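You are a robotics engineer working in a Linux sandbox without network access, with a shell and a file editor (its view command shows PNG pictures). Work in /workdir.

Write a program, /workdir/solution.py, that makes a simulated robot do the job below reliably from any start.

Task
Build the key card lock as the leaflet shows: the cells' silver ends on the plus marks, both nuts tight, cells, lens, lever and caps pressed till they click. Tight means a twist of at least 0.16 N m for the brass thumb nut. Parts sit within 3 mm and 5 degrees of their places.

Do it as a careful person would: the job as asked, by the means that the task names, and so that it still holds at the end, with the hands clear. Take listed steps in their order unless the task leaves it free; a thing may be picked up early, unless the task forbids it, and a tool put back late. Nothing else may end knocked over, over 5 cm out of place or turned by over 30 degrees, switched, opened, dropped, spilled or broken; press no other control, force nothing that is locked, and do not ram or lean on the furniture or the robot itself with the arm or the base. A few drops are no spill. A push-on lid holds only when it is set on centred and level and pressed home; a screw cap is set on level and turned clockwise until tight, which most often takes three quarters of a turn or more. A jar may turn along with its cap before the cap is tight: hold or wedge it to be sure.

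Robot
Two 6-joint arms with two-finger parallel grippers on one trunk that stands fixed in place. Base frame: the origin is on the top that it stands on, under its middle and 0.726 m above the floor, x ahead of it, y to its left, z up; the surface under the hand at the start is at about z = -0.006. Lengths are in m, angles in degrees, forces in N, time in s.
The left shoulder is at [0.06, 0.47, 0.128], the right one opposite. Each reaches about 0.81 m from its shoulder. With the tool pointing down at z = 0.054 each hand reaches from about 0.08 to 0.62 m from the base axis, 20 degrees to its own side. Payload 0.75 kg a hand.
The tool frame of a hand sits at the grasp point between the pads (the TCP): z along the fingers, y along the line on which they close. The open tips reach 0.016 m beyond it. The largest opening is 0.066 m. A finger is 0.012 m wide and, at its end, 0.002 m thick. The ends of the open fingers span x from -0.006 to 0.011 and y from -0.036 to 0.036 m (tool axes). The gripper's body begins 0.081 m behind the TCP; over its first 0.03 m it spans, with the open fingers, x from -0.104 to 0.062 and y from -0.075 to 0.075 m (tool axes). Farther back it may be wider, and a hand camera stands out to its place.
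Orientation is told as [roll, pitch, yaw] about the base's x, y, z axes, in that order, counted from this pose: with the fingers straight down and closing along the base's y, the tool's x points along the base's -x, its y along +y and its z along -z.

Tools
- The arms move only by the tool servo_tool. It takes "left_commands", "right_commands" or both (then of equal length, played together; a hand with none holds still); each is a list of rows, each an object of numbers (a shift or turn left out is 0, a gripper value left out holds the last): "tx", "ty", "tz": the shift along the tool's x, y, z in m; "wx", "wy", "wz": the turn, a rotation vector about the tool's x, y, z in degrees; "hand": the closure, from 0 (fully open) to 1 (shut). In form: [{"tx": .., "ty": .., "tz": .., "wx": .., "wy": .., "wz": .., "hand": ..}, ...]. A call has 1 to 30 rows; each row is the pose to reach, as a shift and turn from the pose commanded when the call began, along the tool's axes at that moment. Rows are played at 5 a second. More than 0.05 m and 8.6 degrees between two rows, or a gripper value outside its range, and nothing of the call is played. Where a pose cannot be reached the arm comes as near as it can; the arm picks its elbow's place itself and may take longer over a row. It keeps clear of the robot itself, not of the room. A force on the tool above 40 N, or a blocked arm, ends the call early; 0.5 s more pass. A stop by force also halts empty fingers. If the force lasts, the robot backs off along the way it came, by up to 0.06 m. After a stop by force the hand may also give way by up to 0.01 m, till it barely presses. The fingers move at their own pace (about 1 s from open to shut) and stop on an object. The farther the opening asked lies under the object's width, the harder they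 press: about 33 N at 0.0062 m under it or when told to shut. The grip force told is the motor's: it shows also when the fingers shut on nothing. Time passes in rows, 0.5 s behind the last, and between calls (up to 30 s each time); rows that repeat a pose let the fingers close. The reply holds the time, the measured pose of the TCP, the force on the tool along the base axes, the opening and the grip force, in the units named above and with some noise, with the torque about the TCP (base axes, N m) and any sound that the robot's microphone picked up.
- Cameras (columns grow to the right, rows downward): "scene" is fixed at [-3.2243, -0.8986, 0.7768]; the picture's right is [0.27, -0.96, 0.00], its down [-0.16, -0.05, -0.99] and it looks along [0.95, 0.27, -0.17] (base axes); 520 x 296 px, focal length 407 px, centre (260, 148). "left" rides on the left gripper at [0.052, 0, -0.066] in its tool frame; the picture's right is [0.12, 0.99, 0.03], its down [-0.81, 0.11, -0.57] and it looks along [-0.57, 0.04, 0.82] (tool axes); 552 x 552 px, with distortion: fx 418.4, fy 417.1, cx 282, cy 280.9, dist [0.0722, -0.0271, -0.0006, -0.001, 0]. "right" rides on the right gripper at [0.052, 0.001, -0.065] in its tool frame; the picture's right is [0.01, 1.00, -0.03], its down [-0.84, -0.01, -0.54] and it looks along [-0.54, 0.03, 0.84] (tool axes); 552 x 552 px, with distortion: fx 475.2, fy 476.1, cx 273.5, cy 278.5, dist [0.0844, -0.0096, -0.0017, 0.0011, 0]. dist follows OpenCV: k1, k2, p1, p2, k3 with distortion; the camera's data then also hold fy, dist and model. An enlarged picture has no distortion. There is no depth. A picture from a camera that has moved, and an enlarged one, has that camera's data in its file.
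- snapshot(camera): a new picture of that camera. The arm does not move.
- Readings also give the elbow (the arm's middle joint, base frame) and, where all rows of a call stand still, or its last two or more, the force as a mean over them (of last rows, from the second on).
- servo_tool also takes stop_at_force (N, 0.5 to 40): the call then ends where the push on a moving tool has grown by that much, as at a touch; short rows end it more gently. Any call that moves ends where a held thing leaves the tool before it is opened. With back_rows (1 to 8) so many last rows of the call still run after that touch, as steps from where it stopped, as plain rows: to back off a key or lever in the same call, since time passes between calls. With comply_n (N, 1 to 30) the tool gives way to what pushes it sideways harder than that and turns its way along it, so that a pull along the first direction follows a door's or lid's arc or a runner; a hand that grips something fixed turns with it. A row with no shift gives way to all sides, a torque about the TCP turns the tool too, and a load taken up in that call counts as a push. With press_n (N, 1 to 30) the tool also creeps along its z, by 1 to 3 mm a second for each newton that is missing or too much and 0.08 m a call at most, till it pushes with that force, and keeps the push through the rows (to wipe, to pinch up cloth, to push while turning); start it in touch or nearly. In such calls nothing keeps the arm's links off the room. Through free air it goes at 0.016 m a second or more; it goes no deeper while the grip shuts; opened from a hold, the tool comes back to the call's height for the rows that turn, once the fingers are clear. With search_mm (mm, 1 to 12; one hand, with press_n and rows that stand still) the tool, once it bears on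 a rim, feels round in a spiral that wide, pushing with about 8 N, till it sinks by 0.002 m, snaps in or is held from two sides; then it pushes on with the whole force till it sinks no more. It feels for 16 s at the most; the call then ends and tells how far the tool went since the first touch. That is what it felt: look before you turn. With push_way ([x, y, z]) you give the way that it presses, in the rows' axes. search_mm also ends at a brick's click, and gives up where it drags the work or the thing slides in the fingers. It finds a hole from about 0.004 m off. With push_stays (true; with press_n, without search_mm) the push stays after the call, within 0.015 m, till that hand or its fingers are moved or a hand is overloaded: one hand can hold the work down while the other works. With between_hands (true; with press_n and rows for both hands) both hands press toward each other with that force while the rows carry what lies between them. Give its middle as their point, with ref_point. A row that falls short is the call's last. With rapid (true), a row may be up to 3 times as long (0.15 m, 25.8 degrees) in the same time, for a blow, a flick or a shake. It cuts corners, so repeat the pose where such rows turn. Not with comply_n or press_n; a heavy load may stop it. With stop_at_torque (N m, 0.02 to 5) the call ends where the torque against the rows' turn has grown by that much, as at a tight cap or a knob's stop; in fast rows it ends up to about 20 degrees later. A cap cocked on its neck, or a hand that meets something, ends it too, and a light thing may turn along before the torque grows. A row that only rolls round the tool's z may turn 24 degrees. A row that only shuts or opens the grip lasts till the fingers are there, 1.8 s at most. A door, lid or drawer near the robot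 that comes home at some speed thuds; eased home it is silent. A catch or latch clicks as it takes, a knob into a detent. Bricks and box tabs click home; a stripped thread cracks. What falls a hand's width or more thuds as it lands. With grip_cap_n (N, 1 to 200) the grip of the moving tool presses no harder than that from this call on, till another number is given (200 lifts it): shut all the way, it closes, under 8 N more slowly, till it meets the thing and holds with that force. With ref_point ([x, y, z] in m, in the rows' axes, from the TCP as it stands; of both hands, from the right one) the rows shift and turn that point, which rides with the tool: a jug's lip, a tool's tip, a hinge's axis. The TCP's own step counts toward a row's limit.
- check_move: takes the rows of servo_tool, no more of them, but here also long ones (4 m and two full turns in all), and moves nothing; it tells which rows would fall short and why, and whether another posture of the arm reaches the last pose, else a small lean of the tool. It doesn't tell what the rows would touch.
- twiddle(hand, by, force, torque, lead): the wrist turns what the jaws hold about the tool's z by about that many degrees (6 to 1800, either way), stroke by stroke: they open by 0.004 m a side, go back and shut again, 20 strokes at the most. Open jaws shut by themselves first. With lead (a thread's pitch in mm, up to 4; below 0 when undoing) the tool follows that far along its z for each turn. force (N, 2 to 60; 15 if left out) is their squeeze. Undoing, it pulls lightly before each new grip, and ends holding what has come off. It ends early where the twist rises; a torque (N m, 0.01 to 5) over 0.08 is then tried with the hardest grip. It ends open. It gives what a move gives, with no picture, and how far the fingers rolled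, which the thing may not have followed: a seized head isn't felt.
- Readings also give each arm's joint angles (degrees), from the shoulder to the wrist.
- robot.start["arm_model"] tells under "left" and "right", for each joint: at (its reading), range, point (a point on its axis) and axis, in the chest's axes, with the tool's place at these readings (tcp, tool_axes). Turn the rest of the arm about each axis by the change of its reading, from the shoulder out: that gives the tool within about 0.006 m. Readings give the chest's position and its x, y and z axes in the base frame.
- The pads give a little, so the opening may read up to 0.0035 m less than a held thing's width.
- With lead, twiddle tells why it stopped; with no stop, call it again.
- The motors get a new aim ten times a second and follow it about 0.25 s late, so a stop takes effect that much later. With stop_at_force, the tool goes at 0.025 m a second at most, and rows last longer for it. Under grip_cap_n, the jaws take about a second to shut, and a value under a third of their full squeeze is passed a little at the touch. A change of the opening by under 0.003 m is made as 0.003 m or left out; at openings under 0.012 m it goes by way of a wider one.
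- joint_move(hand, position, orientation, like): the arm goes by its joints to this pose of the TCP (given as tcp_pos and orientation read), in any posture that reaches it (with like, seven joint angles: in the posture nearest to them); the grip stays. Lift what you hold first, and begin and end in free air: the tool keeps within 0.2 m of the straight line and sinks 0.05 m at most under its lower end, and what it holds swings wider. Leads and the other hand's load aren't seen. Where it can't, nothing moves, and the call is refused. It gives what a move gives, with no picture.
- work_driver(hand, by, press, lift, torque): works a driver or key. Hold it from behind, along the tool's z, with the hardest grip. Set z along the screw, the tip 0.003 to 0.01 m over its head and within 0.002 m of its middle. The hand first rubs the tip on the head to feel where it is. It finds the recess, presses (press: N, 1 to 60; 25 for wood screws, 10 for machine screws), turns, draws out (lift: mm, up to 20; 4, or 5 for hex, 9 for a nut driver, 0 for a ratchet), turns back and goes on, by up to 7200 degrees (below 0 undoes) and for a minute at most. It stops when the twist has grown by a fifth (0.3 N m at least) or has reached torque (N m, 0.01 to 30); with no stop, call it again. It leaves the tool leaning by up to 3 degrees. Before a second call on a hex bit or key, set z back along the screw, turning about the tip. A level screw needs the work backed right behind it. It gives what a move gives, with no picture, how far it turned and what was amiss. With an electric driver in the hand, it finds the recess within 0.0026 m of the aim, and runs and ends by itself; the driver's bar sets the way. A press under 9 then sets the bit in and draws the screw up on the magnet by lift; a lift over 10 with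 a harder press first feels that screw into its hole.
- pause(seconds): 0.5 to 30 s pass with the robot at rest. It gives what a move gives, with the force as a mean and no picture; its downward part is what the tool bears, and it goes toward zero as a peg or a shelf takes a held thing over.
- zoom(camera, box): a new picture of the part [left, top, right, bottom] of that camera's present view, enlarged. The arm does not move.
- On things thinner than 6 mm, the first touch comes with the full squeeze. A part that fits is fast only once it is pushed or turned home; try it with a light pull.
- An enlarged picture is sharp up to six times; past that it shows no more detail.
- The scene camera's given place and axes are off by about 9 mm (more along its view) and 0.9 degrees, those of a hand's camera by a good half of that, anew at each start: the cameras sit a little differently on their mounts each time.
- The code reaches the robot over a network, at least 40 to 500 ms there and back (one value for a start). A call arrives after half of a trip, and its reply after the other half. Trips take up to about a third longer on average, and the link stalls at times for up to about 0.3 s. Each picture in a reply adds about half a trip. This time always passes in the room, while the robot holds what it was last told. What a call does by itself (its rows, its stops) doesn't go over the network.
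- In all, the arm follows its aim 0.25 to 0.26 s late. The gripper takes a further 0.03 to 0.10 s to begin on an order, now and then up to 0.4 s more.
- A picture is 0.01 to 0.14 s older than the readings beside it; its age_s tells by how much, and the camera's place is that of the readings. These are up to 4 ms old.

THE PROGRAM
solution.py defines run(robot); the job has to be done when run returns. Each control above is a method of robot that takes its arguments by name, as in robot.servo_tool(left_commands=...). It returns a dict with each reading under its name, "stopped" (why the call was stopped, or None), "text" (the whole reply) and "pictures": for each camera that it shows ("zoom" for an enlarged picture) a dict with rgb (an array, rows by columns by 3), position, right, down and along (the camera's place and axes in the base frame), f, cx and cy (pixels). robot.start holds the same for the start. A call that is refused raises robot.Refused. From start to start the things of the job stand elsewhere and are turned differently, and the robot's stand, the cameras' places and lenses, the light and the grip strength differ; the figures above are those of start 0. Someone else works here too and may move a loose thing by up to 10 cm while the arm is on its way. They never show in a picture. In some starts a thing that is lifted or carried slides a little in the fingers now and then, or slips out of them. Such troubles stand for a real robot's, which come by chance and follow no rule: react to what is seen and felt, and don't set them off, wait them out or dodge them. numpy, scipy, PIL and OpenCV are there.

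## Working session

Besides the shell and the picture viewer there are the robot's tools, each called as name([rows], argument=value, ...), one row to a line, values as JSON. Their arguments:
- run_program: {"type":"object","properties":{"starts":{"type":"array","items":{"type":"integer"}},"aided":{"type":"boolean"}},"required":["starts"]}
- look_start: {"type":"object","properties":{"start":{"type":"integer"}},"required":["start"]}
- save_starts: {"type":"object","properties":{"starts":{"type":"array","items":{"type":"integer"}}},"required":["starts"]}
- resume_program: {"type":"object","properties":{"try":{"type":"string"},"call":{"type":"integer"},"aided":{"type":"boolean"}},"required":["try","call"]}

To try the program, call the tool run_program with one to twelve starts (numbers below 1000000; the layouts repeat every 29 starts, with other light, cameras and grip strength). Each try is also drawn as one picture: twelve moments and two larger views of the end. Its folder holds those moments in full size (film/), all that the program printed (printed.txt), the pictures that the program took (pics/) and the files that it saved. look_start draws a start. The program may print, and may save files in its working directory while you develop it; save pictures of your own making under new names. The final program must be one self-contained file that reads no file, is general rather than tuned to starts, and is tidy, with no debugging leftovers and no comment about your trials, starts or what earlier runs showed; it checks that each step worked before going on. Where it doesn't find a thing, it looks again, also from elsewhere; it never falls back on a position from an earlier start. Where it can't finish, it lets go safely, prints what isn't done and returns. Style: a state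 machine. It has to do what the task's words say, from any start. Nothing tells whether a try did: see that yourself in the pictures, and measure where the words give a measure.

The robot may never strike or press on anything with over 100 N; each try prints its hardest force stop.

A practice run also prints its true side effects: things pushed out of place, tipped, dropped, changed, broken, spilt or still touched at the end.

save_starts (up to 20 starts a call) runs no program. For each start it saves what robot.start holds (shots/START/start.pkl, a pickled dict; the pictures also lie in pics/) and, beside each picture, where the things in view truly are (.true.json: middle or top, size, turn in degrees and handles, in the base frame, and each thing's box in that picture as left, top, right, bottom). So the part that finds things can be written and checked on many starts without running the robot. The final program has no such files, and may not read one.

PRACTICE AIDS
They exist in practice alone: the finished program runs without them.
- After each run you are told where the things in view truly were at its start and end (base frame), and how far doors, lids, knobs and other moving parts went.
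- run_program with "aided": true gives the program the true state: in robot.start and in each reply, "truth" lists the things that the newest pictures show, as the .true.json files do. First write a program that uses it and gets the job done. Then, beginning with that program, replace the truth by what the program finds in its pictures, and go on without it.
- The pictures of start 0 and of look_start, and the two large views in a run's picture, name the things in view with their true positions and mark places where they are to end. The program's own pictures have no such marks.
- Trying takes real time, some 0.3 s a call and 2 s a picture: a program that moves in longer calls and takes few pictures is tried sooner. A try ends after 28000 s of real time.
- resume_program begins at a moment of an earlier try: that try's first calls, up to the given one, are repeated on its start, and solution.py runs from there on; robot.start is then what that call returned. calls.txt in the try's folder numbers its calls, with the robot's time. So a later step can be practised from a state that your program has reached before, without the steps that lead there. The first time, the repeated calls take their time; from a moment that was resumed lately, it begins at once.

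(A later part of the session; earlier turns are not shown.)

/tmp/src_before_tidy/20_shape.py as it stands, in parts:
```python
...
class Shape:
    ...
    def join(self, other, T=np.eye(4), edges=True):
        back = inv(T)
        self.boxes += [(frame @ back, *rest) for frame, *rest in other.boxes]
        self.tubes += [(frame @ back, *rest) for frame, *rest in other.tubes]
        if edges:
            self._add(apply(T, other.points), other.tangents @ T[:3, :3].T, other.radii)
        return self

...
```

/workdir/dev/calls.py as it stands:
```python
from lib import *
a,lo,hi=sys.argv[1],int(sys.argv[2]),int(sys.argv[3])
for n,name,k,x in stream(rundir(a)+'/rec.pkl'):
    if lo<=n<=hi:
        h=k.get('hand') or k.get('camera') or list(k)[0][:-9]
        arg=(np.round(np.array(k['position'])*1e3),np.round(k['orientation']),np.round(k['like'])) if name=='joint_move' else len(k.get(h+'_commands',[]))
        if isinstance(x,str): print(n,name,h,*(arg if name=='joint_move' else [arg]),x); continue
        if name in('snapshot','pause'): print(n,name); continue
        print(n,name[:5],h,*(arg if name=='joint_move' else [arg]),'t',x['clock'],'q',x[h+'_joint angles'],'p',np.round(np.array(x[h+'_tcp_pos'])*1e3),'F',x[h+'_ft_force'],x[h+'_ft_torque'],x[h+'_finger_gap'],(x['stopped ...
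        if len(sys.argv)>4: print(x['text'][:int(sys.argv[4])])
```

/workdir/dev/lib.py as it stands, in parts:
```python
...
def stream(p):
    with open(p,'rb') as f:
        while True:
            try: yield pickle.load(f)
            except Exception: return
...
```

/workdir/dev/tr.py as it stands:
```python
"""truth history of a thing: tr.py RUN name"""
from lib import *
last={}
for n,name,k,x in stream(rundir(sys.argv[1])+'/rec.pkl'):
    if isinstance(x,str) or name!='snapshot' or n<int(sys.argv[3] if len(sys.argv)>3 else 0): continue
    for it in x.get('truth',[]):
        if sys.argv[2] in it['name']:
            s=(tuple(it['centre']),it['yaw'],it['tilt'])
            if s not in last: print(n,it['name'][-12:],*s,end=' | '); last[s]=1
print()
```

run_program(starts=[180,181,182,183,184,185,186,187,188,189,190], aided=true)

```text
start 180: the program ran to its end; ended at 1373 s after 797 calls; force stops 0; side effects: none; picture: runs/059_start180/film.png
truly, at the start (base frame, m): circuit board middle [0.254, 0.409, 0.005], turned 48.0 degrees; lock motor middle [0.393, 0.275, 0.007], turned 61.0 degrees; lever hub middle [0.168, 0.27, 0.007], turned 179.0 degrees; spring ring middle [0.481, -0.321, 0.003], turned 45.0 degrees; key cylinder middle [0.48, -0.273, 0.009], turned 33.0 degrees; lock cover middle [0.353, 0.057, 0.015], turned -102.0 degrees; orange lock cell middle [0.324, -0.364, 0.005], turned -111.0 degrees; orange lock cell middle [0.236, 0.298, 0.005], turned -103.0 degrees; orange lock cell middle [0.059, 0.108, 0.005], turned -12.0 degrees; orange lock cell middle [0.311, 0.345, 0.005], turned -142.0 degrees; brass thumb nut middle [0.265, -0.21, 0.005], turned -118.0 degrees; brass thumb nut middle [0.199, -0.167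, 0.005], turned -129.0 degrees; reader lens middle [0.33, 0.438, 0.004], turned -144.0 degrees; keyhole cap middle [0.39, -0.172, 0.004], turned -81.0 degrees; door lever middle [0.328, -0.227, 0.01], turned -86.0 degrees; lever cap middle [0.16, -0.325, 0.004], turned -128.0 degrees
truly, at the end (base frame, m): lock cover middle [0.245, 0.066, 0.047], turned -94.0 degrees; brass thumb nut middle [0.257, 0.232, 0.066], turned 53.0 degrees; brass thumb nut middle [0.234, -0.102, 0.066], turned -109.0 degrees; reader lens middle [0.245, 0.067, 0.066], turned 91.0 degrees; keyhole cap middle [0.236, -0.06, 0.066], turned 21.0 degrees; door lever middle [0.187, -0.016, 0.08], turned -94.0 degrees; lever cap middle [0.239, -0.019, 0.101], turned 125.0 degrees; carton of blank cards middle [0.482, -0.468, 0.03], turned -90.0 degrees; carton of spare cells middle [0.532, 0.549, 0.03], turned -133.0 degrees; wooden spindle holder middle [0.16, -0.077, 0.009], turned -75.0 degrees
inspect: the hub needs another grip
The lock is built.
sim 1373 real 1759 cpu 201

start 181: the program ran to its end; ended at 1820 s after 819 calls; force stops 0; side effects: none; picture: runs/059_start181/film.png
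truly, at the start (base frame, m): circuit board middle [0.112, 0.211, 0.006], turned 23.0 degrees; reader coil middle [-0.07, -0.247, 0.004], turned -99.0 degrees; lock motor middle [0.585, 0.371, 0.008], turned -12.0 degrees; lever hub middle [0.443, 0.387, 0.008], turned -15.0 degrees; spring ring middle [0.325, 0.59, 0.004], turned 20.0 degrees; square spindle middle [0.229, -0.194, 0.03], turned -168.0 degrees; key cylinder middle [0.098, -0.145, 0.01], turned 56.0 degrees; lock cover middle [0.375, 0.022, 0.016], turned -95.0 degrees; orange lock cell middle [0.238, 0.44, 0.005], turned 95.0 degrees; orange lock cell middle [0.344, -0.337, 0.005], turned -145.0 degrees; orange lock cell middle [0.234, 0.312, 0.005], turned -133.0 degrees; orange lock cell middle [0.196, -0.397, 0.005], turned -69.0 degrees; brass thumb nut middle [0.379, -0.193, 0.006], turned 55.0 degrees; brass thumb nut middle [0.162, 0.017, 0.006], turned -152.0 degrees; reader lens middle [0.469, 0.23, 0.005], turned -33.0 degrees; keyhole cap middle [0.124, -0.071, 0.005], turned -166.0 degrees
truly, at the end (base frame, m): lock cover middle [0.258, 0.051, 0.047], turned -104.0 degrees; brass thumb nut middle [0.22, -0.109, 0.066], turned -162.0 degrees; brass thumb nut middle [0.298, 0.209, 0.066], turned 165.0 degrees; reader lens middle [0.259, 0.053, 0.066], turned 89.0 degrees; keyhole cap middle [0.229, -0.069, 0.065], turned 28.0 degrees; door lever middle [0.189, -0.019, 0.079], turned -102.0 degrees; lever cap middle [0.238, -0.03, 0.1], turned -87.0 degrees; carton of blank cards middle [0.358, -0.459, 0.027], turned -88.0 degrees; wooden spindle holder middle [0.229, -0.195, 0.01], turned -92.0 degrees
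The lock is built.
sim 1820 real 2081 cpu 204

start 182: the program ran to its end; ended at 1378 s after 788 calls; force stops 0; side effects: none; picture: runs/059_start182/film.png
truly, at the start (base frame, m): circuit board middle [0.244, 0.381, 0.001], turned 172.0 degrees; reader coil middle [0.616, 0.393, -0.001], turned -62.0 degrees; lock motor middle [0.491, -0.124, 0.002], turned -68.0 degrees; lever hub middle [0.465, 0.286, 0.002], turned -37.0 degrees; spring ring middle [0.369, 0.405, -0.001], turned -76.0 degrees; square spindle middle [0.279, -0.204, 0.022], turned -125.0 degrees; key cylinder middle [0.332, 0.002, 0.004], turned 171.0 degrees; lock cover middle [0.428, 0.08, 0.01], turned -101.0 degrees; orange lock cell middle [0.234, -0.375, 0.0], turned 168.0 degrees; orange lock cell middle [0.191, 0.307, 0.0], turned 98.0 degrees; orange lock cell middle [0.494, -0.235, 0.0], turned -2.0 degrees; brass thumb nut middle [0.18, 0.091, 0.0], turned -32.0 degrees; brass thumb nut middle [0.113, -0.01, 0.0], turned 98.0 degrees; reader lens middle [0.191, 0.44, 0.0], turned -162.0 degrees; keyhole cap middle [0.116, -0.062, -0.001], turned 132.0 degrees; door lever middle [0.364, -0.193, 0.004], turned -100.0 degrees
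truly, at the end (base frame, m): lock cover middle [0.291, 0.1, 0.038], turned -99.0 degrees; brass thumb nut middle [0.269, -0.051, 0.056], turned 31.0 degrees; reader lens middle [0.292, 0.101, 0.056], turned 7.0 degrees; keyhole cap middle [0.274, -0.013, 0.055], turned -148.0 degrees; door lever middle [0.234, 0.032, 0.068], turned -100.0 degrees; lever cap middle [0.28, 0.024, 0.087], turned -47.0 degrees; wooden spindle holder middle [0.279, -0.205, 0.004], turned -51.0 degrees; carton of blank cards middle [0.517, -0.442, 0.026], turned -90.0 degrees; carton of spare cells middle [0.567, 0.567, 0.023], turned -140.0 degrees
The lock is built.
sim 1378 real 1774 cpu 199

start 183: the program ran to its end; ended at 1554 s after 836 calls; force stops 0; side effects: none; picture: runs/059_start183/film.png
truly, at the start (base frame, m): circuit board middle [0.493, 0.318, -0.003], turned -130.0 degrees; reader coil middle [0.259, 0.352, -0.004], turned 110.0 degrees; lock motor middle [0.189, -0.287, -0.001], turned -163.0 degrees; lever hub middle [0.241, -0.38, -0.001], turned -46.0 degrees; spring ring middle [0.123, 0.11, -0.004], turned -26.0 degrees; square spindle middle [0.363, -0.271, 0.02], turned 27.0 degrees; key cylinder middle [0.393, -0.339, 0.001], turned 30.0 degrees; lock cover middle [0.447, -0.019, 0.007], turned -81.0 degrees; orange lock cell middle [0.291, -0.45, -0.003], turned -160.0 degrees; orange lock cell middle [0.096, 0.273, -0.003], turned -6.0 degrees; orange lock cell middle [0.139, 0.051, -0.003], turned -2.0 degrees; orange lock cell middle [0.161, 0.319, -0.003], turned -127.0 degrees; brass thumb nut middle [0.253, 0.214, -0.003], turned 14.0 degrees; brass thumb nut middle [0.326, 0.341, -0.003], turned 54.0 degrees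; reader lens middle [0.379, -0.524, -0.003], turned -15.0 degrees; keyhole cap middle [0.204, -0.456, -0.004], turned -130.0 degrees
truly, at the end (base frame, m): lock cover middle [0.303, -0.035, 0.036], turned -85.0 degrees; brass thumb nut middle [0.319, -0.188, 0.054], turned 168.0 degrees; brass thumb nut middle [0.29, 0.121, 0.054], turned 63.0 degrees; reader lens middle [0.303, -0.033, 0.054], turned 64.0 degrees; keyhole cap middle [0.314, -0.151, 0.054], turned 98.0 degrees; door lever middle [0.263, -0.117, 0.066], turned -85.0 degrees; lever cap middle [0.311, -0.113, 0.086], turned 4.0 degrees; carton of spare cells middle [0.453, 0.515, 0.019], turned -79.0 degrees; wooden spindle holder middle [0.362, -0.271, 0.001], turned -70.0 degrees; carton of blank cards middle [0.628, -0.508, 0.022], turned -56.0 degrees
inspect: the cell needs another grip
inspect: the cell needs another grip
inspect: the cell is not where it was
The lock is built.
sim 1554 real 1949 cpu 211

start 184: the program ran to its end; ended at 1553 s after 802 calls; force stops 0; side effects: none; picture: runs/059_start184/film.png
truly, at the start (base frame, m): reader coil middle [0.41, 0.388, 0.0], turned -1.0 degrees; lever hub middle [0.348, 0.345, 0.003], turned -143.0 degrees; square spindle middle [0.254, -0.254, 0.024], turned -16.0 degrees; lock cover middle [0.462, 0.083, 0.011], turned 78.0 degrees; orange lock cell middle [0.304, 0.297, 0.001], turned 142.0 degrees; orange lock cell middle [0.528, 0.302, 0.001], turned 29.0 degrees; orange lock cell middle [0.448, -0.206, 0.001], turned 30.0 degrees; reader lens middle [0.352, -0.226, 0.001], turned 123.0 degrees; wooden spindle holder middle [0.254, -0.254, 0.005], turned -88.0 degrees; card lock leaflet middle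 [0.637, -0.055, 0.137], turned -98.0 degrees
truly, at the end (base frame, m): lock cover middle [0.32, 0.02, 0.039], turned -97.0 degrees; brass thumb nut middle [0.301, -0.13, 0.057], turned 80.0 degrees; reader lens middle [0.32, 0.022, 0.057], turned -170.0 degrees; keyhole cap middle [0.306, -0.092, 0.056], turned 126.0 degrees; door lever middle [0.264, -0.05, 0.069], turned -98.0 degrees; wooden spindle holder middle [0.253, -0.256, 0.005], turned -91.0 degrees; carton of blank cards middle [0.456, -0.533, 0.026], turned -90.0 degrees; carton of spare cells middle [0.602, 0.525, 0.026], turned -76.0 degrees
inspect: the cell is not where it was
The lock is built.
sim 1553 real 1876 cpu 182

start 185: the program ran to its end; ended at 1426 s after 807 calls; force stops 0; side effects: none; picture: runs/059_start185/film.png
truly, at the start (base frame, m): circuit board middle [0.499, 0.476, -0.002], turned 0.0 degrees; reader coil middle [0.344, -0.162, -0.004], turned 95.0 degrees; lock motor middle [0.357, 0.366, 0.0], turned -67.0 degrees; lever hub middle [0.039, -0.095, 0.0], turned 46.0 degrees; spring ring middle [0.072, -0.267, -0.004], turned 40.0 degrees; square spindle middle [0.154, -0.057, 0.022], turned 119.0 degrees; key cylinder middle [0.099, 0.038, 0.002], turned 161.0 degrees; lock cover middle [0.386, 0.151, 0.008], turned -96.0 degrees; orange lock cell middle [0.207, 0.477, -0.003], turned -158.0 degrees; orange lock cell middle [0.062, -0.341, -0.003], turned -175.0 degrees; orange lock cell middle [0.223, 0.567, -0.003], turned -134.0 degrees; orange lock cell middle [0.198, -0.369, -0.003], turned -168.0 degrees; brass thumb nut middle [0.592, 0.364, -0.002], turned 86.0 degrees; brass thumb nut middle [0.178, -0.183, -0.002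], turned 83.0 degrees; reader lens middle [0.192, 0.088, -0.003], turned -108.0 degrees; keyhole cap middle [0.136, 0.187, -0.003], turned -10.0 degrees
truly, at the end (base frame, m): lock cover middle [0.268, 0.09, 0.038], turned -94.0 degrees; brass thumb nut middle [0.279, 0.251, 0.058], turned -37.0 degrees; brass thumb nut middle [0.257, -0.073, 0.058], turned -7.0 degrees; reader lens middle [0.268, 0.091, 0.057], turned -173.0 degrees; keyhole cap middle [0.259, -0.032, 0.057], turned -133.0 degrees; door lever middle [0.212, 0.011, 0.07], turned -94.0 degrees; lever cap middle [0.262, 0.008, 0.091], turned 74.0 degrees; carton of blank cards middle [0.496, -0.428, 0.019], turned -136.0 degrees; carton of spare cells middle [0.575, 0.583, 0.021], turned -134.0 degrees
The lock is built.
sim 1426 real 1777 cpu 205

start 186: the program ran to its end; ended at 1553 s after 808 calls; force stops 0; side effects: none; picture: runs/059_start186/film.png
truly, at the start (base frame, m): circuit board middle [0.471, 0.414, -0.001], turned -93.0 degrees; reader coil middle [0.528, -0.197, -0.003], turned -146.0 degrees; lock motor middle [0.195, 0.316, 0.001], turned 107.0 degrees; lever hub middle [0.308, -0.269, 0.0], turned 140.0 degrees; spring ring middle [0.454, -0.331, -0.003], turned 100.0 degrees; square spindle middle [0.236, -0.135, 0.021], turned -58.0 degrees; key cylinder middle [0.21, -0.32, 0.003], turned -27.0 degrees; lock cover middle [0.41, 0.033, 0.008], turned -97.0 degrees; orange lock cell middle [0.046, 0.332, -0.002], turned -120.0 degrees; orange lock cell middle [0.36, 0.254, -0.002], turned 38.0 degrees; orange lock cell middle [0.318, 0.385, -0.002], turned -21.0 degrees; orange lock cell middle [0.305, -0.337, -0.002], turned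 -84.0 degrees; brass thumb nut middle [0.317, 0.514, -0.002], turned -173.0 degrees; brass thumb nut middle [0.085, 0.138, -0.002], turned -118.0 degrees; reader lens middle [0.307, 0.345, -0.002], turned -73.0 degrees; keyhole cap middle [0.254, -0.299, -0.003], turned -144.0 degrees
truly, at the end (base frame, m): lock cover middle [0.279, 0.049, 0.037], turned -81.0 degrees; brass thumb nut middle [0.257, 0.203, 0.055], turned 36.0 degrees; brass thumb nut middle [0.303, -0.102, 0.055], turned 58.0 degrees; reader lens middle [0.279, 0.051, 0.055], turned 102.0 degrees; keyhole cap middle [0.297, -0.065, 0.054], turned 15.0 degrees; door lever middle [0.244, -0.035, 0.067], turned -81.0 degrees; lever cap middle [0.291, -0.028, 0.087], turned 88.0 degrees; carton of spare cells middle [0.447, 0.569, 0.019], turned -123.0 degrees; wooden spindle holder middle [0.236, -0.135, 0.002], turned -74.0 degrees; carton of blank cards middle [0.616, -0.387, 0.023], turned -47.0 degrees
inspect: the cell needs another grip
inspect: the cell needs another grip
The lock is built.
sim 1553 real 1924 cpu 184

start 187: the program ran to its end; ended at 1890 s after 868 calls; force stops 0; side effects: none; picture: runs/059_start187/film.png
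truly, at the start (base frame, m): circuit board middle [0.152, 0.128, -0.002], turned -6.0 degrees; reader coil middle [0.073, -0.262, -0.003], turned -135.0 degrees; lock motor middle [0.433, -0.35, 0.0], turned -40.0 degrees; lever hub middle [0.154, -0.21, 0.0], turned -34.0 degrees; spring ring middle [0.143, 0.033, -0.003], turned -6.0 degrees; lock cover middle [0.392, 0.057, 0.008], turned 90.0 degrees; orange lock cell middle [0.224, -0.281, -0.002], turned -151.0 degrees; orange lock cell middle [0.495, 0.433, -0.002], turned -74.0 degrees; orange lock cell middle [0.218, 0.2, -0.002], turned 133.0 degrees; orange lock cell middle [0.499, 0.305, -0.002], turned 93.0 degrees; brass thumb nut middle [0.196, 0.493, -0.002], turned 15.0 degrees; brass thumb nut middle [0.123, -0.136, -0.002], turned 41.0 degrees; reader lens middle [0.347, -0.295, -0.002], turned 6.0 degrees; door lever middle [0.452, -0.266, 0.002], turned -14.0 degrees; lever cap middle [0.307, 0.372, -0.003], turned 62.0 degrees; wooden spindle holder middle [0.295, -0.203, 0.002], turned -117.0 degrees
truly, at the end (base frame, m): lock cover middle [0.286, 0.096, 0.037], turned -97.0 degrees; brass thumb nut middle [0.266, -0.058, 0.055], turned -12.0 degrees; brass thumb nut middle [0.305, 0.248, 0.055], turned -33.0 degrees; reader lens middle [0.286, 0.098, 0.055], turned 43.0 degrees; keyhole cap middle [0.271, -0.019, 0.054], turned -94.0 degrees; door lever middle [0.228, 0.024, 0.067], turned -97.0 degrees; lever cap middle [0.276, 0.019, 0.087], turned -123.0 degrees; carton of blank cards middle [0.473, -0.477, 0.022], turned -94.0 degrees; wooden spindle holder middle [0.294, -0.204, 0.002], turned -114.0 degrees; carton of spare cells middle [0.573, 0.624, 0.019], turned -89.0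 degrees
inspect: the hub is not where it was
inspect: the hub needs another grip
The lock is built.
sim 1889 real 2107 cpu 182

start 188: the program ran to its end; ended at 1851 s after 839 calls; force stops 0; side effects: none; picture: runs/059_start188/film.png
truly, at the start (base frame, m): key cylinder middle [0.493, 0.36, 0.005], turned -77.0 degrees; lock cover middle [0.428, 0.059, 0.011], turned -93.0 degrees; orange lock cell middle [0.339, -0.379, 0.0], turned 9.0 degrees; keyhole cap middle [0.337, 0.414, -0.001], turned -37.0 degrees; carton of blank cards middle [0.593, -0.459, 0.021], turned -135.0 degrees; carton of spare cells middle [0.455, 0.597, 0.025], turned -80.0 degrees
truly, at the end (base frame, m): lock cover middle [0.291, 0.005, 0.04], turned -83.0 degrees; reader lens middle [0.29, 0.007, 0.059], turned -63.0 degrees; door lever middle [0.251, -0.08, 0.072], turned -84.0 degrees; lever cap middle [0.301, -0.076, 0.092], turned 55.0 degrees; wooden spindle holder middle [0.29, -0.297, 0.004], turned -111.0 degrees; carton of spare cells middle [0.455, 0.597, 0.025], turned -80.0 degrees; carton of blank cards middle [0.593, -0.459, 0.021], turned -135.0 degrees
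inspect: the cell needs another grip
pick: the nut has moved
The lock is built.
sim 1850 real 2170 cpu 214

start 189: the program ran to its end; ended at 1603 s after 799 calls; force stops 0; side effects: none; picture: runs/059_start189/film.png
truly, at the start (base frame, m): circuit board middle [0.514, 0.337, 0.006], turned -139.0 degrees; reader coil middle [0.266, 0.366, 0.004], turned -83.0 degrees; lock motor middle [0.546, -0.281, 0.008], turned 17.0 degrees; lever hub middle [0.086, 0.204, 0.007], turned 176.0 degrees; spring ring middle [0.228, -0.416, 0.004], turned -130.0 degrees; square spindle middle [0.331, -0.216, 0.03], turned -64.0 degrees; key cylinder middle [0.258, -0.201, 0.01], turned 13.0 degrees; lock cover middle [0.424, 0.116, 0.016], turned 87.0 degrees; orange lock cell middle [0.239, 0.453, 0.005], turned 10.0 degrees; orange lock cell middle [0.257, -0.288, 0.005], turned 109.0 degrees; orange lock cell middle [0.542, 0.419, 0.005], turned -18.0 degrees; orange lock cell middle [0.132, -0.228, 0.005], turned 53.0 degrees; brass thumb nut middle [0.239, 0.301, 0.005], turned -65.0 degrees; brass thumb nut middle [0.217, -0.036, 0.005], turned 97.0 degrees; reader lens middle [0.359, 0.42, 0.005], turned 49.0 degrees; keyhole cap middle [0.178, 0.397, 0.004], turned 58.0 degrees
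truly, at the end (base frame, m): lock cover middle [0.284, 0.039, 0.047], turned -91.0 degrees; brass thumb nut middle [0.288, 0.205, 0.067], turned 111.0 degrees; brass thumb nut middle [0.281, -0.128, 0.067], turned -131.0 degrees; reader lens middle [0.284, 0.041, 0.066], turned -178.0 degrees; keyhole cap middle [0.281, -0.086, 0.066], turned -169.0 degrees; door lever middle [0.23, -0.043, 0.08], turned -92.0 degrees; lever cap middle [0.282, -0.045, 0.101], turned -62.0 degrees; carton of blank cards middle [0.446, -0.478, 0.026], turned -83.0 degrees; wooden spindle holder middle [0.331, -0.215, 0.009], turned -80.0 degrees; carton of spare cells middle [0.497, 0.589, 0.03], turned -104.0 degrees
inspect: the hub needs another grip
The lock is built.
sim 1603 real 1959 cpu 200

start 190: the program ran to its end; ended at 1379 s after 769 calls; force stops 1, the hardest at 53 N; side effects: none; picture: runs/059_start190/film.png
truly, at the start (base frame, m): circuit board middle [0.431, -0.298, 0.004], turned 8.0 degrees; reader coil middle [0.322, -0.252, 0.002], turned -129.0 degrees; lock motor middle [0.136, -0.052, 0.006], turned 111.0 degrees; lever hub middle [0.03, 0.11, 0.006], turned 12.0 degrees; spring ring middle [0.154, -0.123, 0.002], turned 7.0 degrees; square spindle middle [0.391, -0.22, 0.026], turned 119.0 degrees; lock cover middle [0.38, 0.01, 0.013], turned -88.0 degrees; orange lock cell middle [0.348, 0.268, 0.004], turned 180.0 degrees; orange lock cell middle [0.455, -0.202, 0.004], turned -149.0 degrees; orange lock cell middle [0.246, 0.183, 0.004], turned -67.0 degrees; orange lock cell middle [0.328, -0.303, 0.004], turned 140.0 degrees; brass thumb nut middle [0.043, 0.248, 0.004], turned -164.0 degrees; brass thumb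 nut middle [0.371, -0.341, 0.004], turned 121.0 degrees; reader lens middle [0.268, 0.267, 0.003], turned -76.0 degrees; keyhole cap middle [0.073, 0.011, 0.003], turned -132.0 degrees; door lever middle [0.529, -0.318, 0.008], turned -48.0 degrees
truly, at the end (base frame, m): lock cover middle [0.262, -0.046, 0.042], turned -79.0 degrees; brass thumb nut middle [0.234, 0.103, 0.06], turned 170.0 degrees; brass thumb nut middle [0.29, -0.195, 0.06], turned -59.0 degrees; reader lens middle [0.261, -0.045, 0.059], turned -111.0 degrees; keyhole cap middle [0.283, -0.158, 0.059], turned 148.0 degrees; door lever middle [0.23, -0.13, 0.071], turned -80.0 degrees; lever cap middle [0.276, -0.121, 0.091], turned -101.0 degrees; carton of spare cells middle [0.465, 0.51, 0.026], turned -78.0 degrees; carton of blank cards middle [0.527, -0.502, 0.027], turned -59.0 degrees; wooden spindle holder middle [0.39, -0.22, 0.007], turned -64.0 degrees
inspect: the hub needs another grip
tighten: the right arm stopped: stopped in row 11 (right hand): the force on the tool passed its limit at 53 N (the readings are from after the stop); the commanded pose is now the measured one
The lock is built.
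sim 1379 real 1717 cpu 170
```

```bash
cd /workdir/dev; python digest.py 59 | cut -c1-600; python audit.py 59; grep -n -B8 -A22 "SETBACK the right arm stopped" ../runs/059_start190/log.txt | grep -v "trim\|route\| off" | cut -c1-170
```

```text
180 FINISH lever cap | !inspect: hub needs another grip @208; search motor @239; search coil @326; sits cover 0.75 2.4mm 1.5deg @440; set_down nut @460; set_down lever x2 @617; press lever @675
181 FINISH lever cap | set_down cell @202; search coil x2 @353; line_up cover x2 @479; set_down lever @681
182 FINISH lever cap | set_down cell x2 @156; set_down lever @633; press lever cap @765
183 FINISH lever cap | !inspect: cell needs another grip @151; !inspect: cell needs another grip @155; !inspect: cell is not where it was @186; sits board 0.59 0.7mm 3.6deg @297; check board @302; set_down nut @549; set_down lever x2 @635; press lever @695; press keyhole cap @756
184 FINISH lever cap | !inspect: cell is not where it was @122; set_down cell @135; search cell x2 @171; set_down lever x2 @626; press lever @686
185 FINISH lever cap | set_down cell x2 @158; search cell @198; set_down lever @651; press keyhole cap @721; search lens @742
186 FINISH lever cap | !inspect: cell needs another grip @188; !inspect: cell needs another grip @191; set_down lever x2 @633; press lever @687
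187 FINISH lever cap | set_down cell @199; !inspect: hub is not where it was @241; !inspect: hub needs another grip @246; sits motor 0.71 1.0mm 8.4deg @299; check motor @305; set_down lever x2 @677; press keyhole cap @776
188 FINISH lever cap | !inspect: cell needs another grip @150; set_down cell @196; !pick: nut has moved @475; search nut x2 @555; set_down lever @644; press lever @689; press lens @785
189 FINISH lever cap | search cell @188; !inspect: hub needs another grip @221; line_up cover x3 @451; press lever @673
190 FINISH lever cap | search cell @182; !inspect: hub needs another grip @216; search coil @333; !tighten: right arm stopped: stopped in row 11 (right hand): force on  @553; tighten nut @607; set_down lever @639
59_180 18 | key cylinder [ 2.   0.6 -0.5] yaw 2 tilt 0; spindle [ 0.8 -0.3 -2.2] yaw 2 tilt 1
59_181 16 | spindle [-0.4  0.1 -1.9] yaw 2 tilt 1
59_182 18 | spindle [ 0.1  0.2 -2.3] yaw 1 tilt 2; lever [-1.9  0.5  0.7] yaw -1 tilt 0
59_183 18 | board [-1.5  0.4  0.4] yaw -1 tilt 0; spindle [ 0.6 -0.2 -1.5] yaw 1 tilt 0
59_184 18 | board [-1.1  0.3  0.1] yaw -2 tilt 0; spindle [ 0.9 -0.  -2.3] yaw -0 tilt 0
59_185 16 | spindle [-0.1 -0.1 -1.7] yaw -0 tilt 0
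59_186 16 | cell [ 0.1 -0.   2.1] yaw 0 tilt 0; hub [0.2 0.4 0.4] yaw 2 tilt 0; spindle [-0.3  0.6 -1.6] yaw 0 tilt 0
59_187 18 | spindle [ 0.6  0.4 -2.3] yaw -1 tilt 0; lever cap [-1.4  0.2  0.9] yaw 0 tilt 0
59_188 18 | spindle [ 0.7 -0.5 -1.4] yaw -0 tilt 0; lever [-2.3  0.3  0.6] yaw -1 tilt 0
59_189 17 | cell [-0.4  0.6  2.3] yaw 0 tilt 0; spindle [ 1.2  0.6 -1.8] yaw 0 tilt 0; lever [-1.6 -0.8  0.6] yaw -1 tilt 0
59_190 18 | spindle [ 0.7 -0.2 -2. ] yaw 0 tilt 0
888-  landed [-0.45 -0.13 1.09]
889-  stroke False 161.30 [-0.1 -0.03 4.63] [0.04, 0.04, 0.04] [-4.4 -3.8 1.7] 22.30 24.20
890-  stroke False 161.31 [0.33 1.69 3.65] [0.01, 0.06, 0.01] [1.5 2.7 0. ] 21.80 20.80
891-  stroke False 161.33 [0.18 1.03 2.85] [0.0, 0.08, -0.01] [1.4 0.7 -0.6] 21.90 19.30
892-  stroke True 19.32 [-0.56 0.61 2.63] [-0.22, -0.03, -0.11] [-1.2 -1.2 -0.1] 22.30 24.10
893:SETBACK the right arm stopped: stopped in row 11 (right hand): the force on the tool passed its limit at 53 N (the readings are from after the stop); the commanded po
894-RECOVER nut @600 t=1098
895-CHECK nut @602 t=1101
898-  # 605
901-  # 607
902-  located 0.68 0.74 [0.08 -0.19 0.51] [-0.05 -0.08 -0.03]
903-  measured 0.56 [0.07 -0.03 0.38 0.06 -0.34 0. ]
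904-  located 0.66 0.85 [-0.27 -0.33 -0.41] [0.01 -0.05 -0.03]
905-  measured 0.51 [-0.19 -0.03 0.21 0.37 -0.73 0. ]
906-  sits nut 0.56 [-0.11 0.11 0.05] [0.35 0.82] False
907-TIGHTEN nut @607 t=1106
910-  # 610
911-  located 0.69 0.82 [-0.16 -0.21 -0. ] [0.13 -1.03 -0.04]
913-  glided [-0.49 -0.28 0.08]
914-  landed [-0.49 -0.28 0.08]
915-  stroke True -158.49 [-1.19 0.54 6.05] [0.08, -0.06, -0.13] [-0.1 -0.8 -0.1] 22.10 19.50
```

```bash
cd /workdir/dev; python calls.py 59_190 594 602 | cut -c1-300; for s in 186 189; do grep "^PUSH cell\|  push\|sits cell\|^CHOOSE hub\|^INSPECT hub" ../runs/059_start$s/log.txt | awk '/hub/{exit} {print}' | cut -c1-110; done
```

```text
594 servo right 3 t 1078.7 q [51.9, 7.8, 0.0, 111.5, -3.4, 60.3, -162.2] p [ 292. -191.   71.] F [0.1, 0.6, 0.0] [-0.08, 0.1, 0.0] 0.0221  
595 servo right 28 t 1082.8 q [52.0, 7.8, 0.0, 111.5, -3.4, 60.6, 19.3] p [ 291. -191.   71.] F [-1.2, -1.2, -0.1] [-0.22, -0.03, -0.11] 0.0223 stopped in row 18 (right hand): the torque grew by the amoun 
596 servo right 3 t 1084.3 q [52.0, 7.8, 0.0, 111.5, -3.5, 60.4, 19.1] p [ 292. -191.   71.] F [1.4, 0.9, 0.6] [-0.06, 0.07, 0.0] 0.0313  
597 servo right 8 t 1086.5 q [52.0, 7.8, 0.0, 111.5, -3.6, 60.2, -161.6] p [ 292. -191.   71.] F [0.9, 1.4, 1.1] [-0.07, 0.02, -0.01] 0.0313  
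598 servo right 3 t 1088.0 q [52.0, 7.8, 0.0, 111.5, -3.5, 60.1, -162.3] p [ 292. -190.   71.] F [-1.4, -1.5, 1.2] [-0.03, -0.06, -0.02] 0.0223  
599 servo right 20 t 1094.2 q [51.9, 7.8, 0.0, 111.5, -3.5, 60.1, -133.8] p [ 292. -191.   71.] F [1.6, -0.6, -0.3] [0.04, 0.0, 0.29] 0.0218  
600 servo right 25 t 1097.7 q [51.2, 7.1, 0.0, 112.4, -4.4, 63.1, -28.8] p [ 289. -207.   72.] F [-0.6, -0.8, 0.9] [-0.14, 0.05, 0.04] 0.0 stopped in row 11 (right hand): the force on the tool passed 
601 servo right 3 t 1099.2 q [51.1, 7.1, 0.0, 112.4, -4.5, 63.0, -29.0] p [ 290. -207.   72.] F [-0.2, 0.2, 0.3] [-0.03, 0.08, -0.04] 0.01  
602 servo right 4 t 1100.7 q [51.1, 4.7, 0.0, 109.2, -4.4, 68.5, -29.5] p [ 291. -206.  102.] F [-0.1, 0.7, -1.4] [0.08, -0.07, 0.0] 0.01  
PUSH cell @111 t=191
  push 2.00 [-0.2 0.36 7.19] [0.28 0.69 0.34] [-0.9 1.9 0.8] 11.90
  push 2.00 [-0.06 -0.17 1.92] [-0.03 -0.12 -0.01] [1.1 -0.7 5.7] 11.90
  push 2.00 [-0.06 -0.2 1.6 ] [-0.09 -0.14 -0.01] [-1.4 2.3 10.5] 11.90
  push 4.67 [0.01 -0.17 -0.86] [-0.18 -0.17 -0.04] [-0.6 -0.2 6. ] 11.90
  sits cell 0.74 [-0.27 0.01 -0.4 ] [1.39 0.19] True
PUSH cell @143 t=246
  push 2.00 [0.89 -0.08 7.81] [0.29 0.5 -0.15] [0.4 0.2 1.5] 11.90
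  push 2.00 [-0.12 -0.15 2.15] [0.07 0.04 -0.14] [-0.3 -0.6 5.9] 11.90
  push 2.00 [-0.16 -0. -0.27] [0.01 0.01 -0.14] [-0.5 0. 5.2] 11.90
  sits cell 0.74 [-0.19 0.03 -0.03] [1.23 0.17] True
PUSH cell @173 t=297
  push 2.00 [0.06 0.4 6.76] [1.18 0.25 -0.4 ] [-0.7 -2.2 0.9] 11.90
  push 2.00 [0.12 0.04 5.02] [0.06 -0.19 -0.03] [-3.9 -7.5 2.9] 11.90
  push 2.00 [-0.01 0.17 3.38] [0.25 -0.05 -0.01] [-1.4 -2. 7.9] 11.90
  push 2.00 [-0.01 0.17 3.38] [0.25 -0.05 -0.01] [-0.4 -2.7 5.9] 11.90
  push 4.67 [-0.01 0.09 3.17] [0.17 -0.01 -0.08] [3. 5.1 10.1] 11.90
  push 8.22 [-0.18 -0.22 -0.33] [0.04 0.06 -0.06] [3.2 5.7 7.7] 11.90
  sits cell 0.74 [-0.24 -0.04 1.64] [0.79 1.36] True
PUSH cell @213 t=377
  push 2.00 [0.02 0.6 7.37] [2.53 0.72 0.35] [-0.5 1.3 2.1] 11.90
  push 2.00 [0.21 0.13 3.92] [-0.22 0.01 -0.02] [2.8 -4.5 1.9] 11.90
  push 2.00 [0.17 0.02 3.6 ] [-0.25 -0. -0.03] [-1.9 3.2 11.1] 11.90
  push 4.67 [-0. -0.05 3.51] [-0.07 -0.23 -0.1 ] [-1.3 0.2 9.1] 11.90
  push 8.22 [-0.46 0.07 0.34] [0.02 -0.04 -0.01] [0.7 -5. 16.4] 11.90
  sits cell 0.73 [-0.18 0.02 -0.16] [1.23 0.7 ] True
PUSH cell @113 t=206
  push 2.00 [0.25 0.15 7.63] [0.37 0.84 -0.27] [-1.7 1.4 1.2] 12.80
  push 2.00 [-0.08 0.29 2.06] [-0. 0.11 -0.23] [1. -1.1 5.2] 12.80
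  push 2.00 [-0.09 0.22 0.77] [-0.19 -0.01 -0.13] [-1.1 0.6 11.1] 12.80
  push 2.00 [-0.09 0.23 0.71] [-0.19 -0.01 -0.13] [-1.5 4. 6.7] 12.80
  push 4.67 [-0.3 0.54 -1.31] [-0.02 -0.14 0.16] [2.6 -2.9 5.3] 12.80
  sits cell 0.73 [-0.33 0.03 -0.04] [0.84 0.26] True
PUSH cell @146 t=267
  push 2.00 [-1.12 0.11 6.49] [0.81 0.37 0.09] [-2.4 1.9 -0.5] 12.80
  push 2.00 [-0.22 -0.16 1.92] [0.21 -0. 0.08] [0.1 0.3 6.3] 12.80
  push 2.00 [-0.12 -0.13 -0.11] [-0.12 -0.1 0.1 ] [0.8 -1.7 5. ] 12.80
  sits cell 0.76 [-0.39 -0.12 0.11] [0.69 1. ] True
PUSH cell @175 t=320
  push 2.00 [-0.17 0.35 7.21] [1.62 0.47 -0.34] [-1.8 -2.3 0.5] 13.00
  push 2.00 [0.23 0.62 5.6 ] [0.39 -0.1 -0.25] [-2.5 -6. 3.1] 13.00
  push 2.00 [0.02 0.31 2.24] [0.42 -0.03 0.1 ] [-0.1 -1.1 3.4] 13.00
  push 2.00 [0.08 0.37 0.85] [0.1 0.08 0.17] [-1.5 -2.4 3.3] 13.00
  sits cell 0.72 [-0.12 0.06 -0.1 ] [0.99 1.14] True
PUSH cell @209 t=390
  push 2.00 [-0.84 -0.02 6.33] [-0.24 0.74 -0.13] [-2.7 -7.8 0.3] 13.00
  push 2.00 [0.26 -0.21 4.27] [0.07 0.26 -0.1 ] [2.1 5.1 5.2] 13.00
  push 2.00 [-0.11 -0.03 -0.08] [0.19 -0.02 -0.07] [0.5 0.4 11. ] 13.00
  sits cell 0.75 [-0.04 0.25 1.89] [0.41 0.51] True
```

```bash
cd /workdir/dev; python calls.py 59_189 207 218 | cut -c1-200; python tr.py 59_189 "orange lock cell" 200 | cut -c1-900; python show.py 59_189 206 218 220 z=2 c=3 crop=280,260,120; cat > t_tmp.py <<'E'
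from lib import *
import harness
A,B,C=[],[],[]
for d in sorted(glob.glob('/workdir/runs/0[45][1679]_*')):
    if not os.path.exists(d+'/rec.pkl'): continue
    for n,name,k,x in stream(d+'/rec.pkl'):
        if isinstance(x,str) or 'stop_at_torque' not in k: continue
        s='left' if 'left_commands' in k else 'right'; t=x[s+'_ft_torque'][2]
        if k['stop_at_torque']>.2: (A if x['stopped'] else B).append(t)
        elif not x['stopped']: C.append(t)
print('test stopped',len(A),np.percentile(A,[0,10,50,90,100])); print('test not stopped',sorted(B)); print('free',len(C),np.percentile(C,[0,1,10,50,90,99,100]))
E
python t_tmp.py
```

```text
207 servo right 7 t 385.7 q [69.8, 53.6, 0.0, 36.4, 1.7, 78.7, -20.8] p [268. 110.  62.] F [1.2, 2.4, 0.4] [-0.11, -0.02, -0.05] 0.013  
208 servo right 7 t 387.9 q [69.8, 53.6, 0.0, 36.3, 2.0, 78.7, -20.8] p [266. 111.  63.] F [0.3, -0.3, 0.1] [0.03, -0.07, 0.02] 0.013  
209 servo right 4 t 389.5 q [69.8, 54.3, 0.0, 35.9, 2.2, 78.9, -20.8] p [266. 111.  58.] F [-2.7, -7.8, 0.3] [0.08, -0.03, 0.0] 0.013  
210 servo right 4 t 391.1 q [69.8, 53.7, 0.0, 37.5, 1.9, 77.5, -20.9] p [267. 111.  56.] F [2.1, 5.1, 5.2] [-0.24, 0.06, -0.06] 0.013  
211 servo right 4 t 392.7 q [69.9, 53.4, 0.0, 38.8, 1.7, 76.2, -20.9] p [266. 111.  52.] F [0.5, 0.4, 11.0] [-0.26, 0.05, 0.02] 0.013  snap
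212 servo right 10 t 395.6 q [69.8, 53.6, 0.0, 38.6, 1.8, 76.4, -21.0] p [266. 111.  51.] F [-1.1, -0.1, 10.3] [0.29, -0.09, 0.0] 0.013  
213 servo right 3 t 396.9 q [69.9, 53.6, 0.0, 38.4, 1.7, 76.7, -20.9] p [266. 110.  52.] F [-2.3, -6.5, -8.2] [0.11, -0.11, -0.01] 0.013  
214 servo right 3 t 398.8 q [69.9, 53.6, 0.0, 37.9, 1.9, 76.9, -20.9] p [266. 112.  55.] F [-1.3, -3.6, -1.3] [0.08, -0.06, 0.01] 0.021  
215 servo right 5 t 400.6 q [69.9, 54.0, 0.0, 29.5, 1.7, 84.8, -20.4] p [266. 111.  94.] F [-2.7, -8.4, -1.5] [0.1, -0.06, 0.04] 0.021  
216 servo right 30 t 407.6 q [29.7, -3.5, 0.0, 89.1, -0.8, 89.5, -0.8] p [ 372. -296.  255.] F [4.0, 1.9, 1.2] [0.08, -0.04, -0.01] 0.021  
217 servo right 15 t 411.4 q [10.4, -31.6, 0.0, 118.4, -1.8, 91.7, 8.9] p [ 256. -440.  232.] F [2.6, 0.7, 1.6] [0.03, -0.11, 0.0] 0.021  
218 joint left [258. 102. 152.] [  1.  10. -61.] [62. 19.  0. 79. -1. 91.  2.] t 413.5 q [61.9, 19.1, 0.0, 80.1, -0.9, 91.6, 1.7] p [258. 107. 148.] F [-1.9, 3.5, -0.5] [0.13, 0.04, -0.01] 0.0656  
201 ge lock cell (0.304, 0.161, 0.041) -91.0 1 | 201 ge lock cell (0.255, -0.29, 0.054) 109.0 10 | 201 ge lock cell (0.271, 0.161, 0.041) -91.0 3 | 201 ge lock cell (0.302, 0.101, 0.041) -90.0 10 | 204 ge lock cell (0.27, 0.101, 0.081) -91.0 10 | 206 ge lock cell (0.27, 0.101, 0.054) -91.0 10 | 219 ge lock cell (0.27, 0.102, 0.044) -91.0 9 | 
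test stopped 70 [-0.19 -0.13 -0.04  0.01  0.04]
test not stopped [0.07, 0.1, 0.11, 0.2, 0.25, 0.29]
free 424 [-0.04 -0.02  0.    0.03  0.06  0.08  0.12]
```

View /workdir/view/a.png

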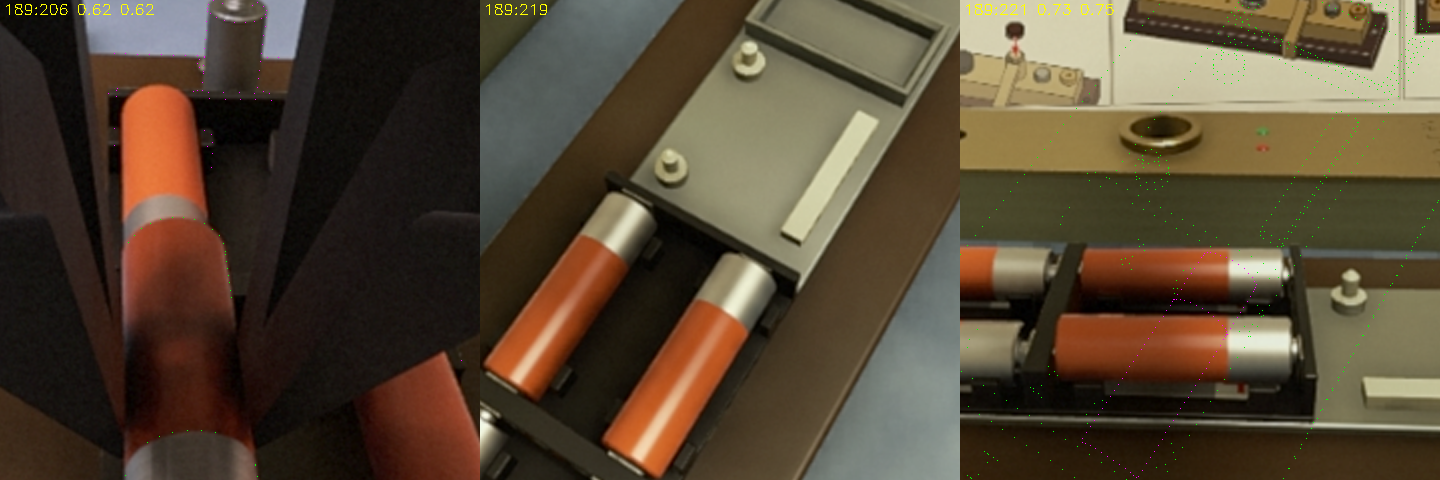

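```bash
cd /workdir/dev; cat > t_relax.py <<'E'
from lib import *
import harness,re,collections
R=collections.defaultdict(list)
for r in sys.argv[1:]:
  for d in sorted(glob.glob(f'/workdir/runs/{int(r):03d}_*')):
    if not os.path.exists(d+'/rec.pkl'): continue
    S=[(m[1],m[2],int(m[3])) for m in re.finditer(r'^([A-Z_]+) (.*) @(\d+)',open(d+'/log.txt').read(),re.M)]
    ends={m:k for (s,k,n),(t,_,m) in zip(S,S[1:]) if s=='PUSH' and t in('CHECK','PRESS','TIGHTEN')}; H={}
    for n,name,k,x in stream(d+'/rec.pkl'):
        if isinstance(x,str) or name!='servo_tool': continue
        s='left' if 'left_commands' in k else 'right'; H[n]=(1e3*np.array(x[s+'_tcp_pos']),np.array(x[s+'_ft_force']))
        if n in ends and n-3 in H:
            a,b,c=H[n-3],H[n-2],H[n-1]
            R[ends[n]].append((a[1][2],b[1][2],norm(b[1][:2]),b[0][2]-a[0][2],c[0][2]-b[0][2],norm((c[0]-b[0])[:2])))
print('Fz before, Fz relaxed, Fxy relaxed, dz relax, dz open, dxy open  (min, median, max)')
for k,v in R.items(): print(k.ljust(13),len(v),' | '.join('%.1f %.1f %.1f'%tuple(p) for p in np.percentile(v,[0,50,100],axis=0).T))
E
python t_relax.py 51 59
```

```text
Fz before, Fz relaxed, Fxy relaxed, dz relax, dz open, dxy open  (min, median, max)
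cell          92 7.6 12.1 21.6 | -10.4 1.8 4.1 | 0.1 2.3 9.7 | -0.2 0.1 1.2 | -1.5 0.0 2.6 | 0.0 0.3 1.4
hub           23 -0.2 8.5 15.9 | -2.2 0.0 4.0 | 0.5 1.4 5.7 | -0.2 0.0 1.1 | 0.0 0.0 1.2 | 0.0 0.4 0.9
motor         23 0.9 8.4 19.2 | -2.2 0.8 3.2 | 0.2 1.7 6.0 | -0.5 0.0 3.7 | -0.7 0.0 0.8 | 0.0 0.2 1.4
board         23 0.8 7.2 14.9 | -2.4 0.5 3.2 | 0.4 2.3 3.9 | -0.2 0.0 1.4 | -0.2 0.0 0.3 | 0.0 0.2 1.1
spring ring   23 5.2 14.0 17.6 | -2.1 1.2 3.7 | 0.6 1.7 6.4 | -0.4 0.0 0.3 | -0.4 0.0 0.5 | 0.0 0.2 1.1
coil          23 5.8 10.2 16.9 | -2.3 1.3 3.4 | 0.6 2.3 7.9 | -0.4 0.0 0.7 | -3.4 0.0 0.2 | 0.0 0.3 1.3
key cylinder  23 -1.8 1.8 11.6 | -3.4 -1.1 2.3 | 0.3 1.3 7.3 | -0.5 0.0 0.5 | -1.0 0.0 0.5 | 0.0 0.1 0.8
spindle       23 0.2 1.7 14.1 | -2.2 -0.9 3.6 | 0.5 1.2 5.6 | -1.1 -0.1 1.3 | -1.3 0.0 0.4 | 0.0 0.1 0.5
cover         23 -1.4 7.4 16.2 | -3.2 1.1 4.3 | 0.3 2.2 5.4 | -0.2 0.0 1.4 | -0.2 0.0 0.3 | 0.0 0.3 1.4
nut           46 -0.3 11.1 23.7 | -9.3 0.8 5.4 | 0.1 1.3 6.4 | -0.2 0.0 0.3 | -3.7 0.0 1.2 | 0.0 0.2 1.0
lever         23 -1.3 17.0 22.8 | -1.8 2.2 3.8 | 0.4 2.8 8.7 | -0.2 0.2 1.4 | -1.3 0.0 0.2 | 0.0 0.1 0.8
keyhole cap   23 4.0 13.3 31.0 | -9.4 1.6 4.1 | 0.1 2.2 6.2 | -0.3 0.0 0.8 | -1.0 0.0 0.5 | 0.0 0.2 0.6
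lens          23 8.5 14.2 24.5 | -12.8 1.5 3.7 | 0.2 1.7 7.3 | -0.3 0.0 0.5 | -0.2 0.0 1.6 | 0.0 0.4 1.3
lever cap     25 8.3 16.9 30.9 | -11.4 2.4 4.6 | 0.3 2.2 8.7 | -0.2 0.0 0.5 | -0.7 0.0 0.6 | 0.0 0.2 1.7
```

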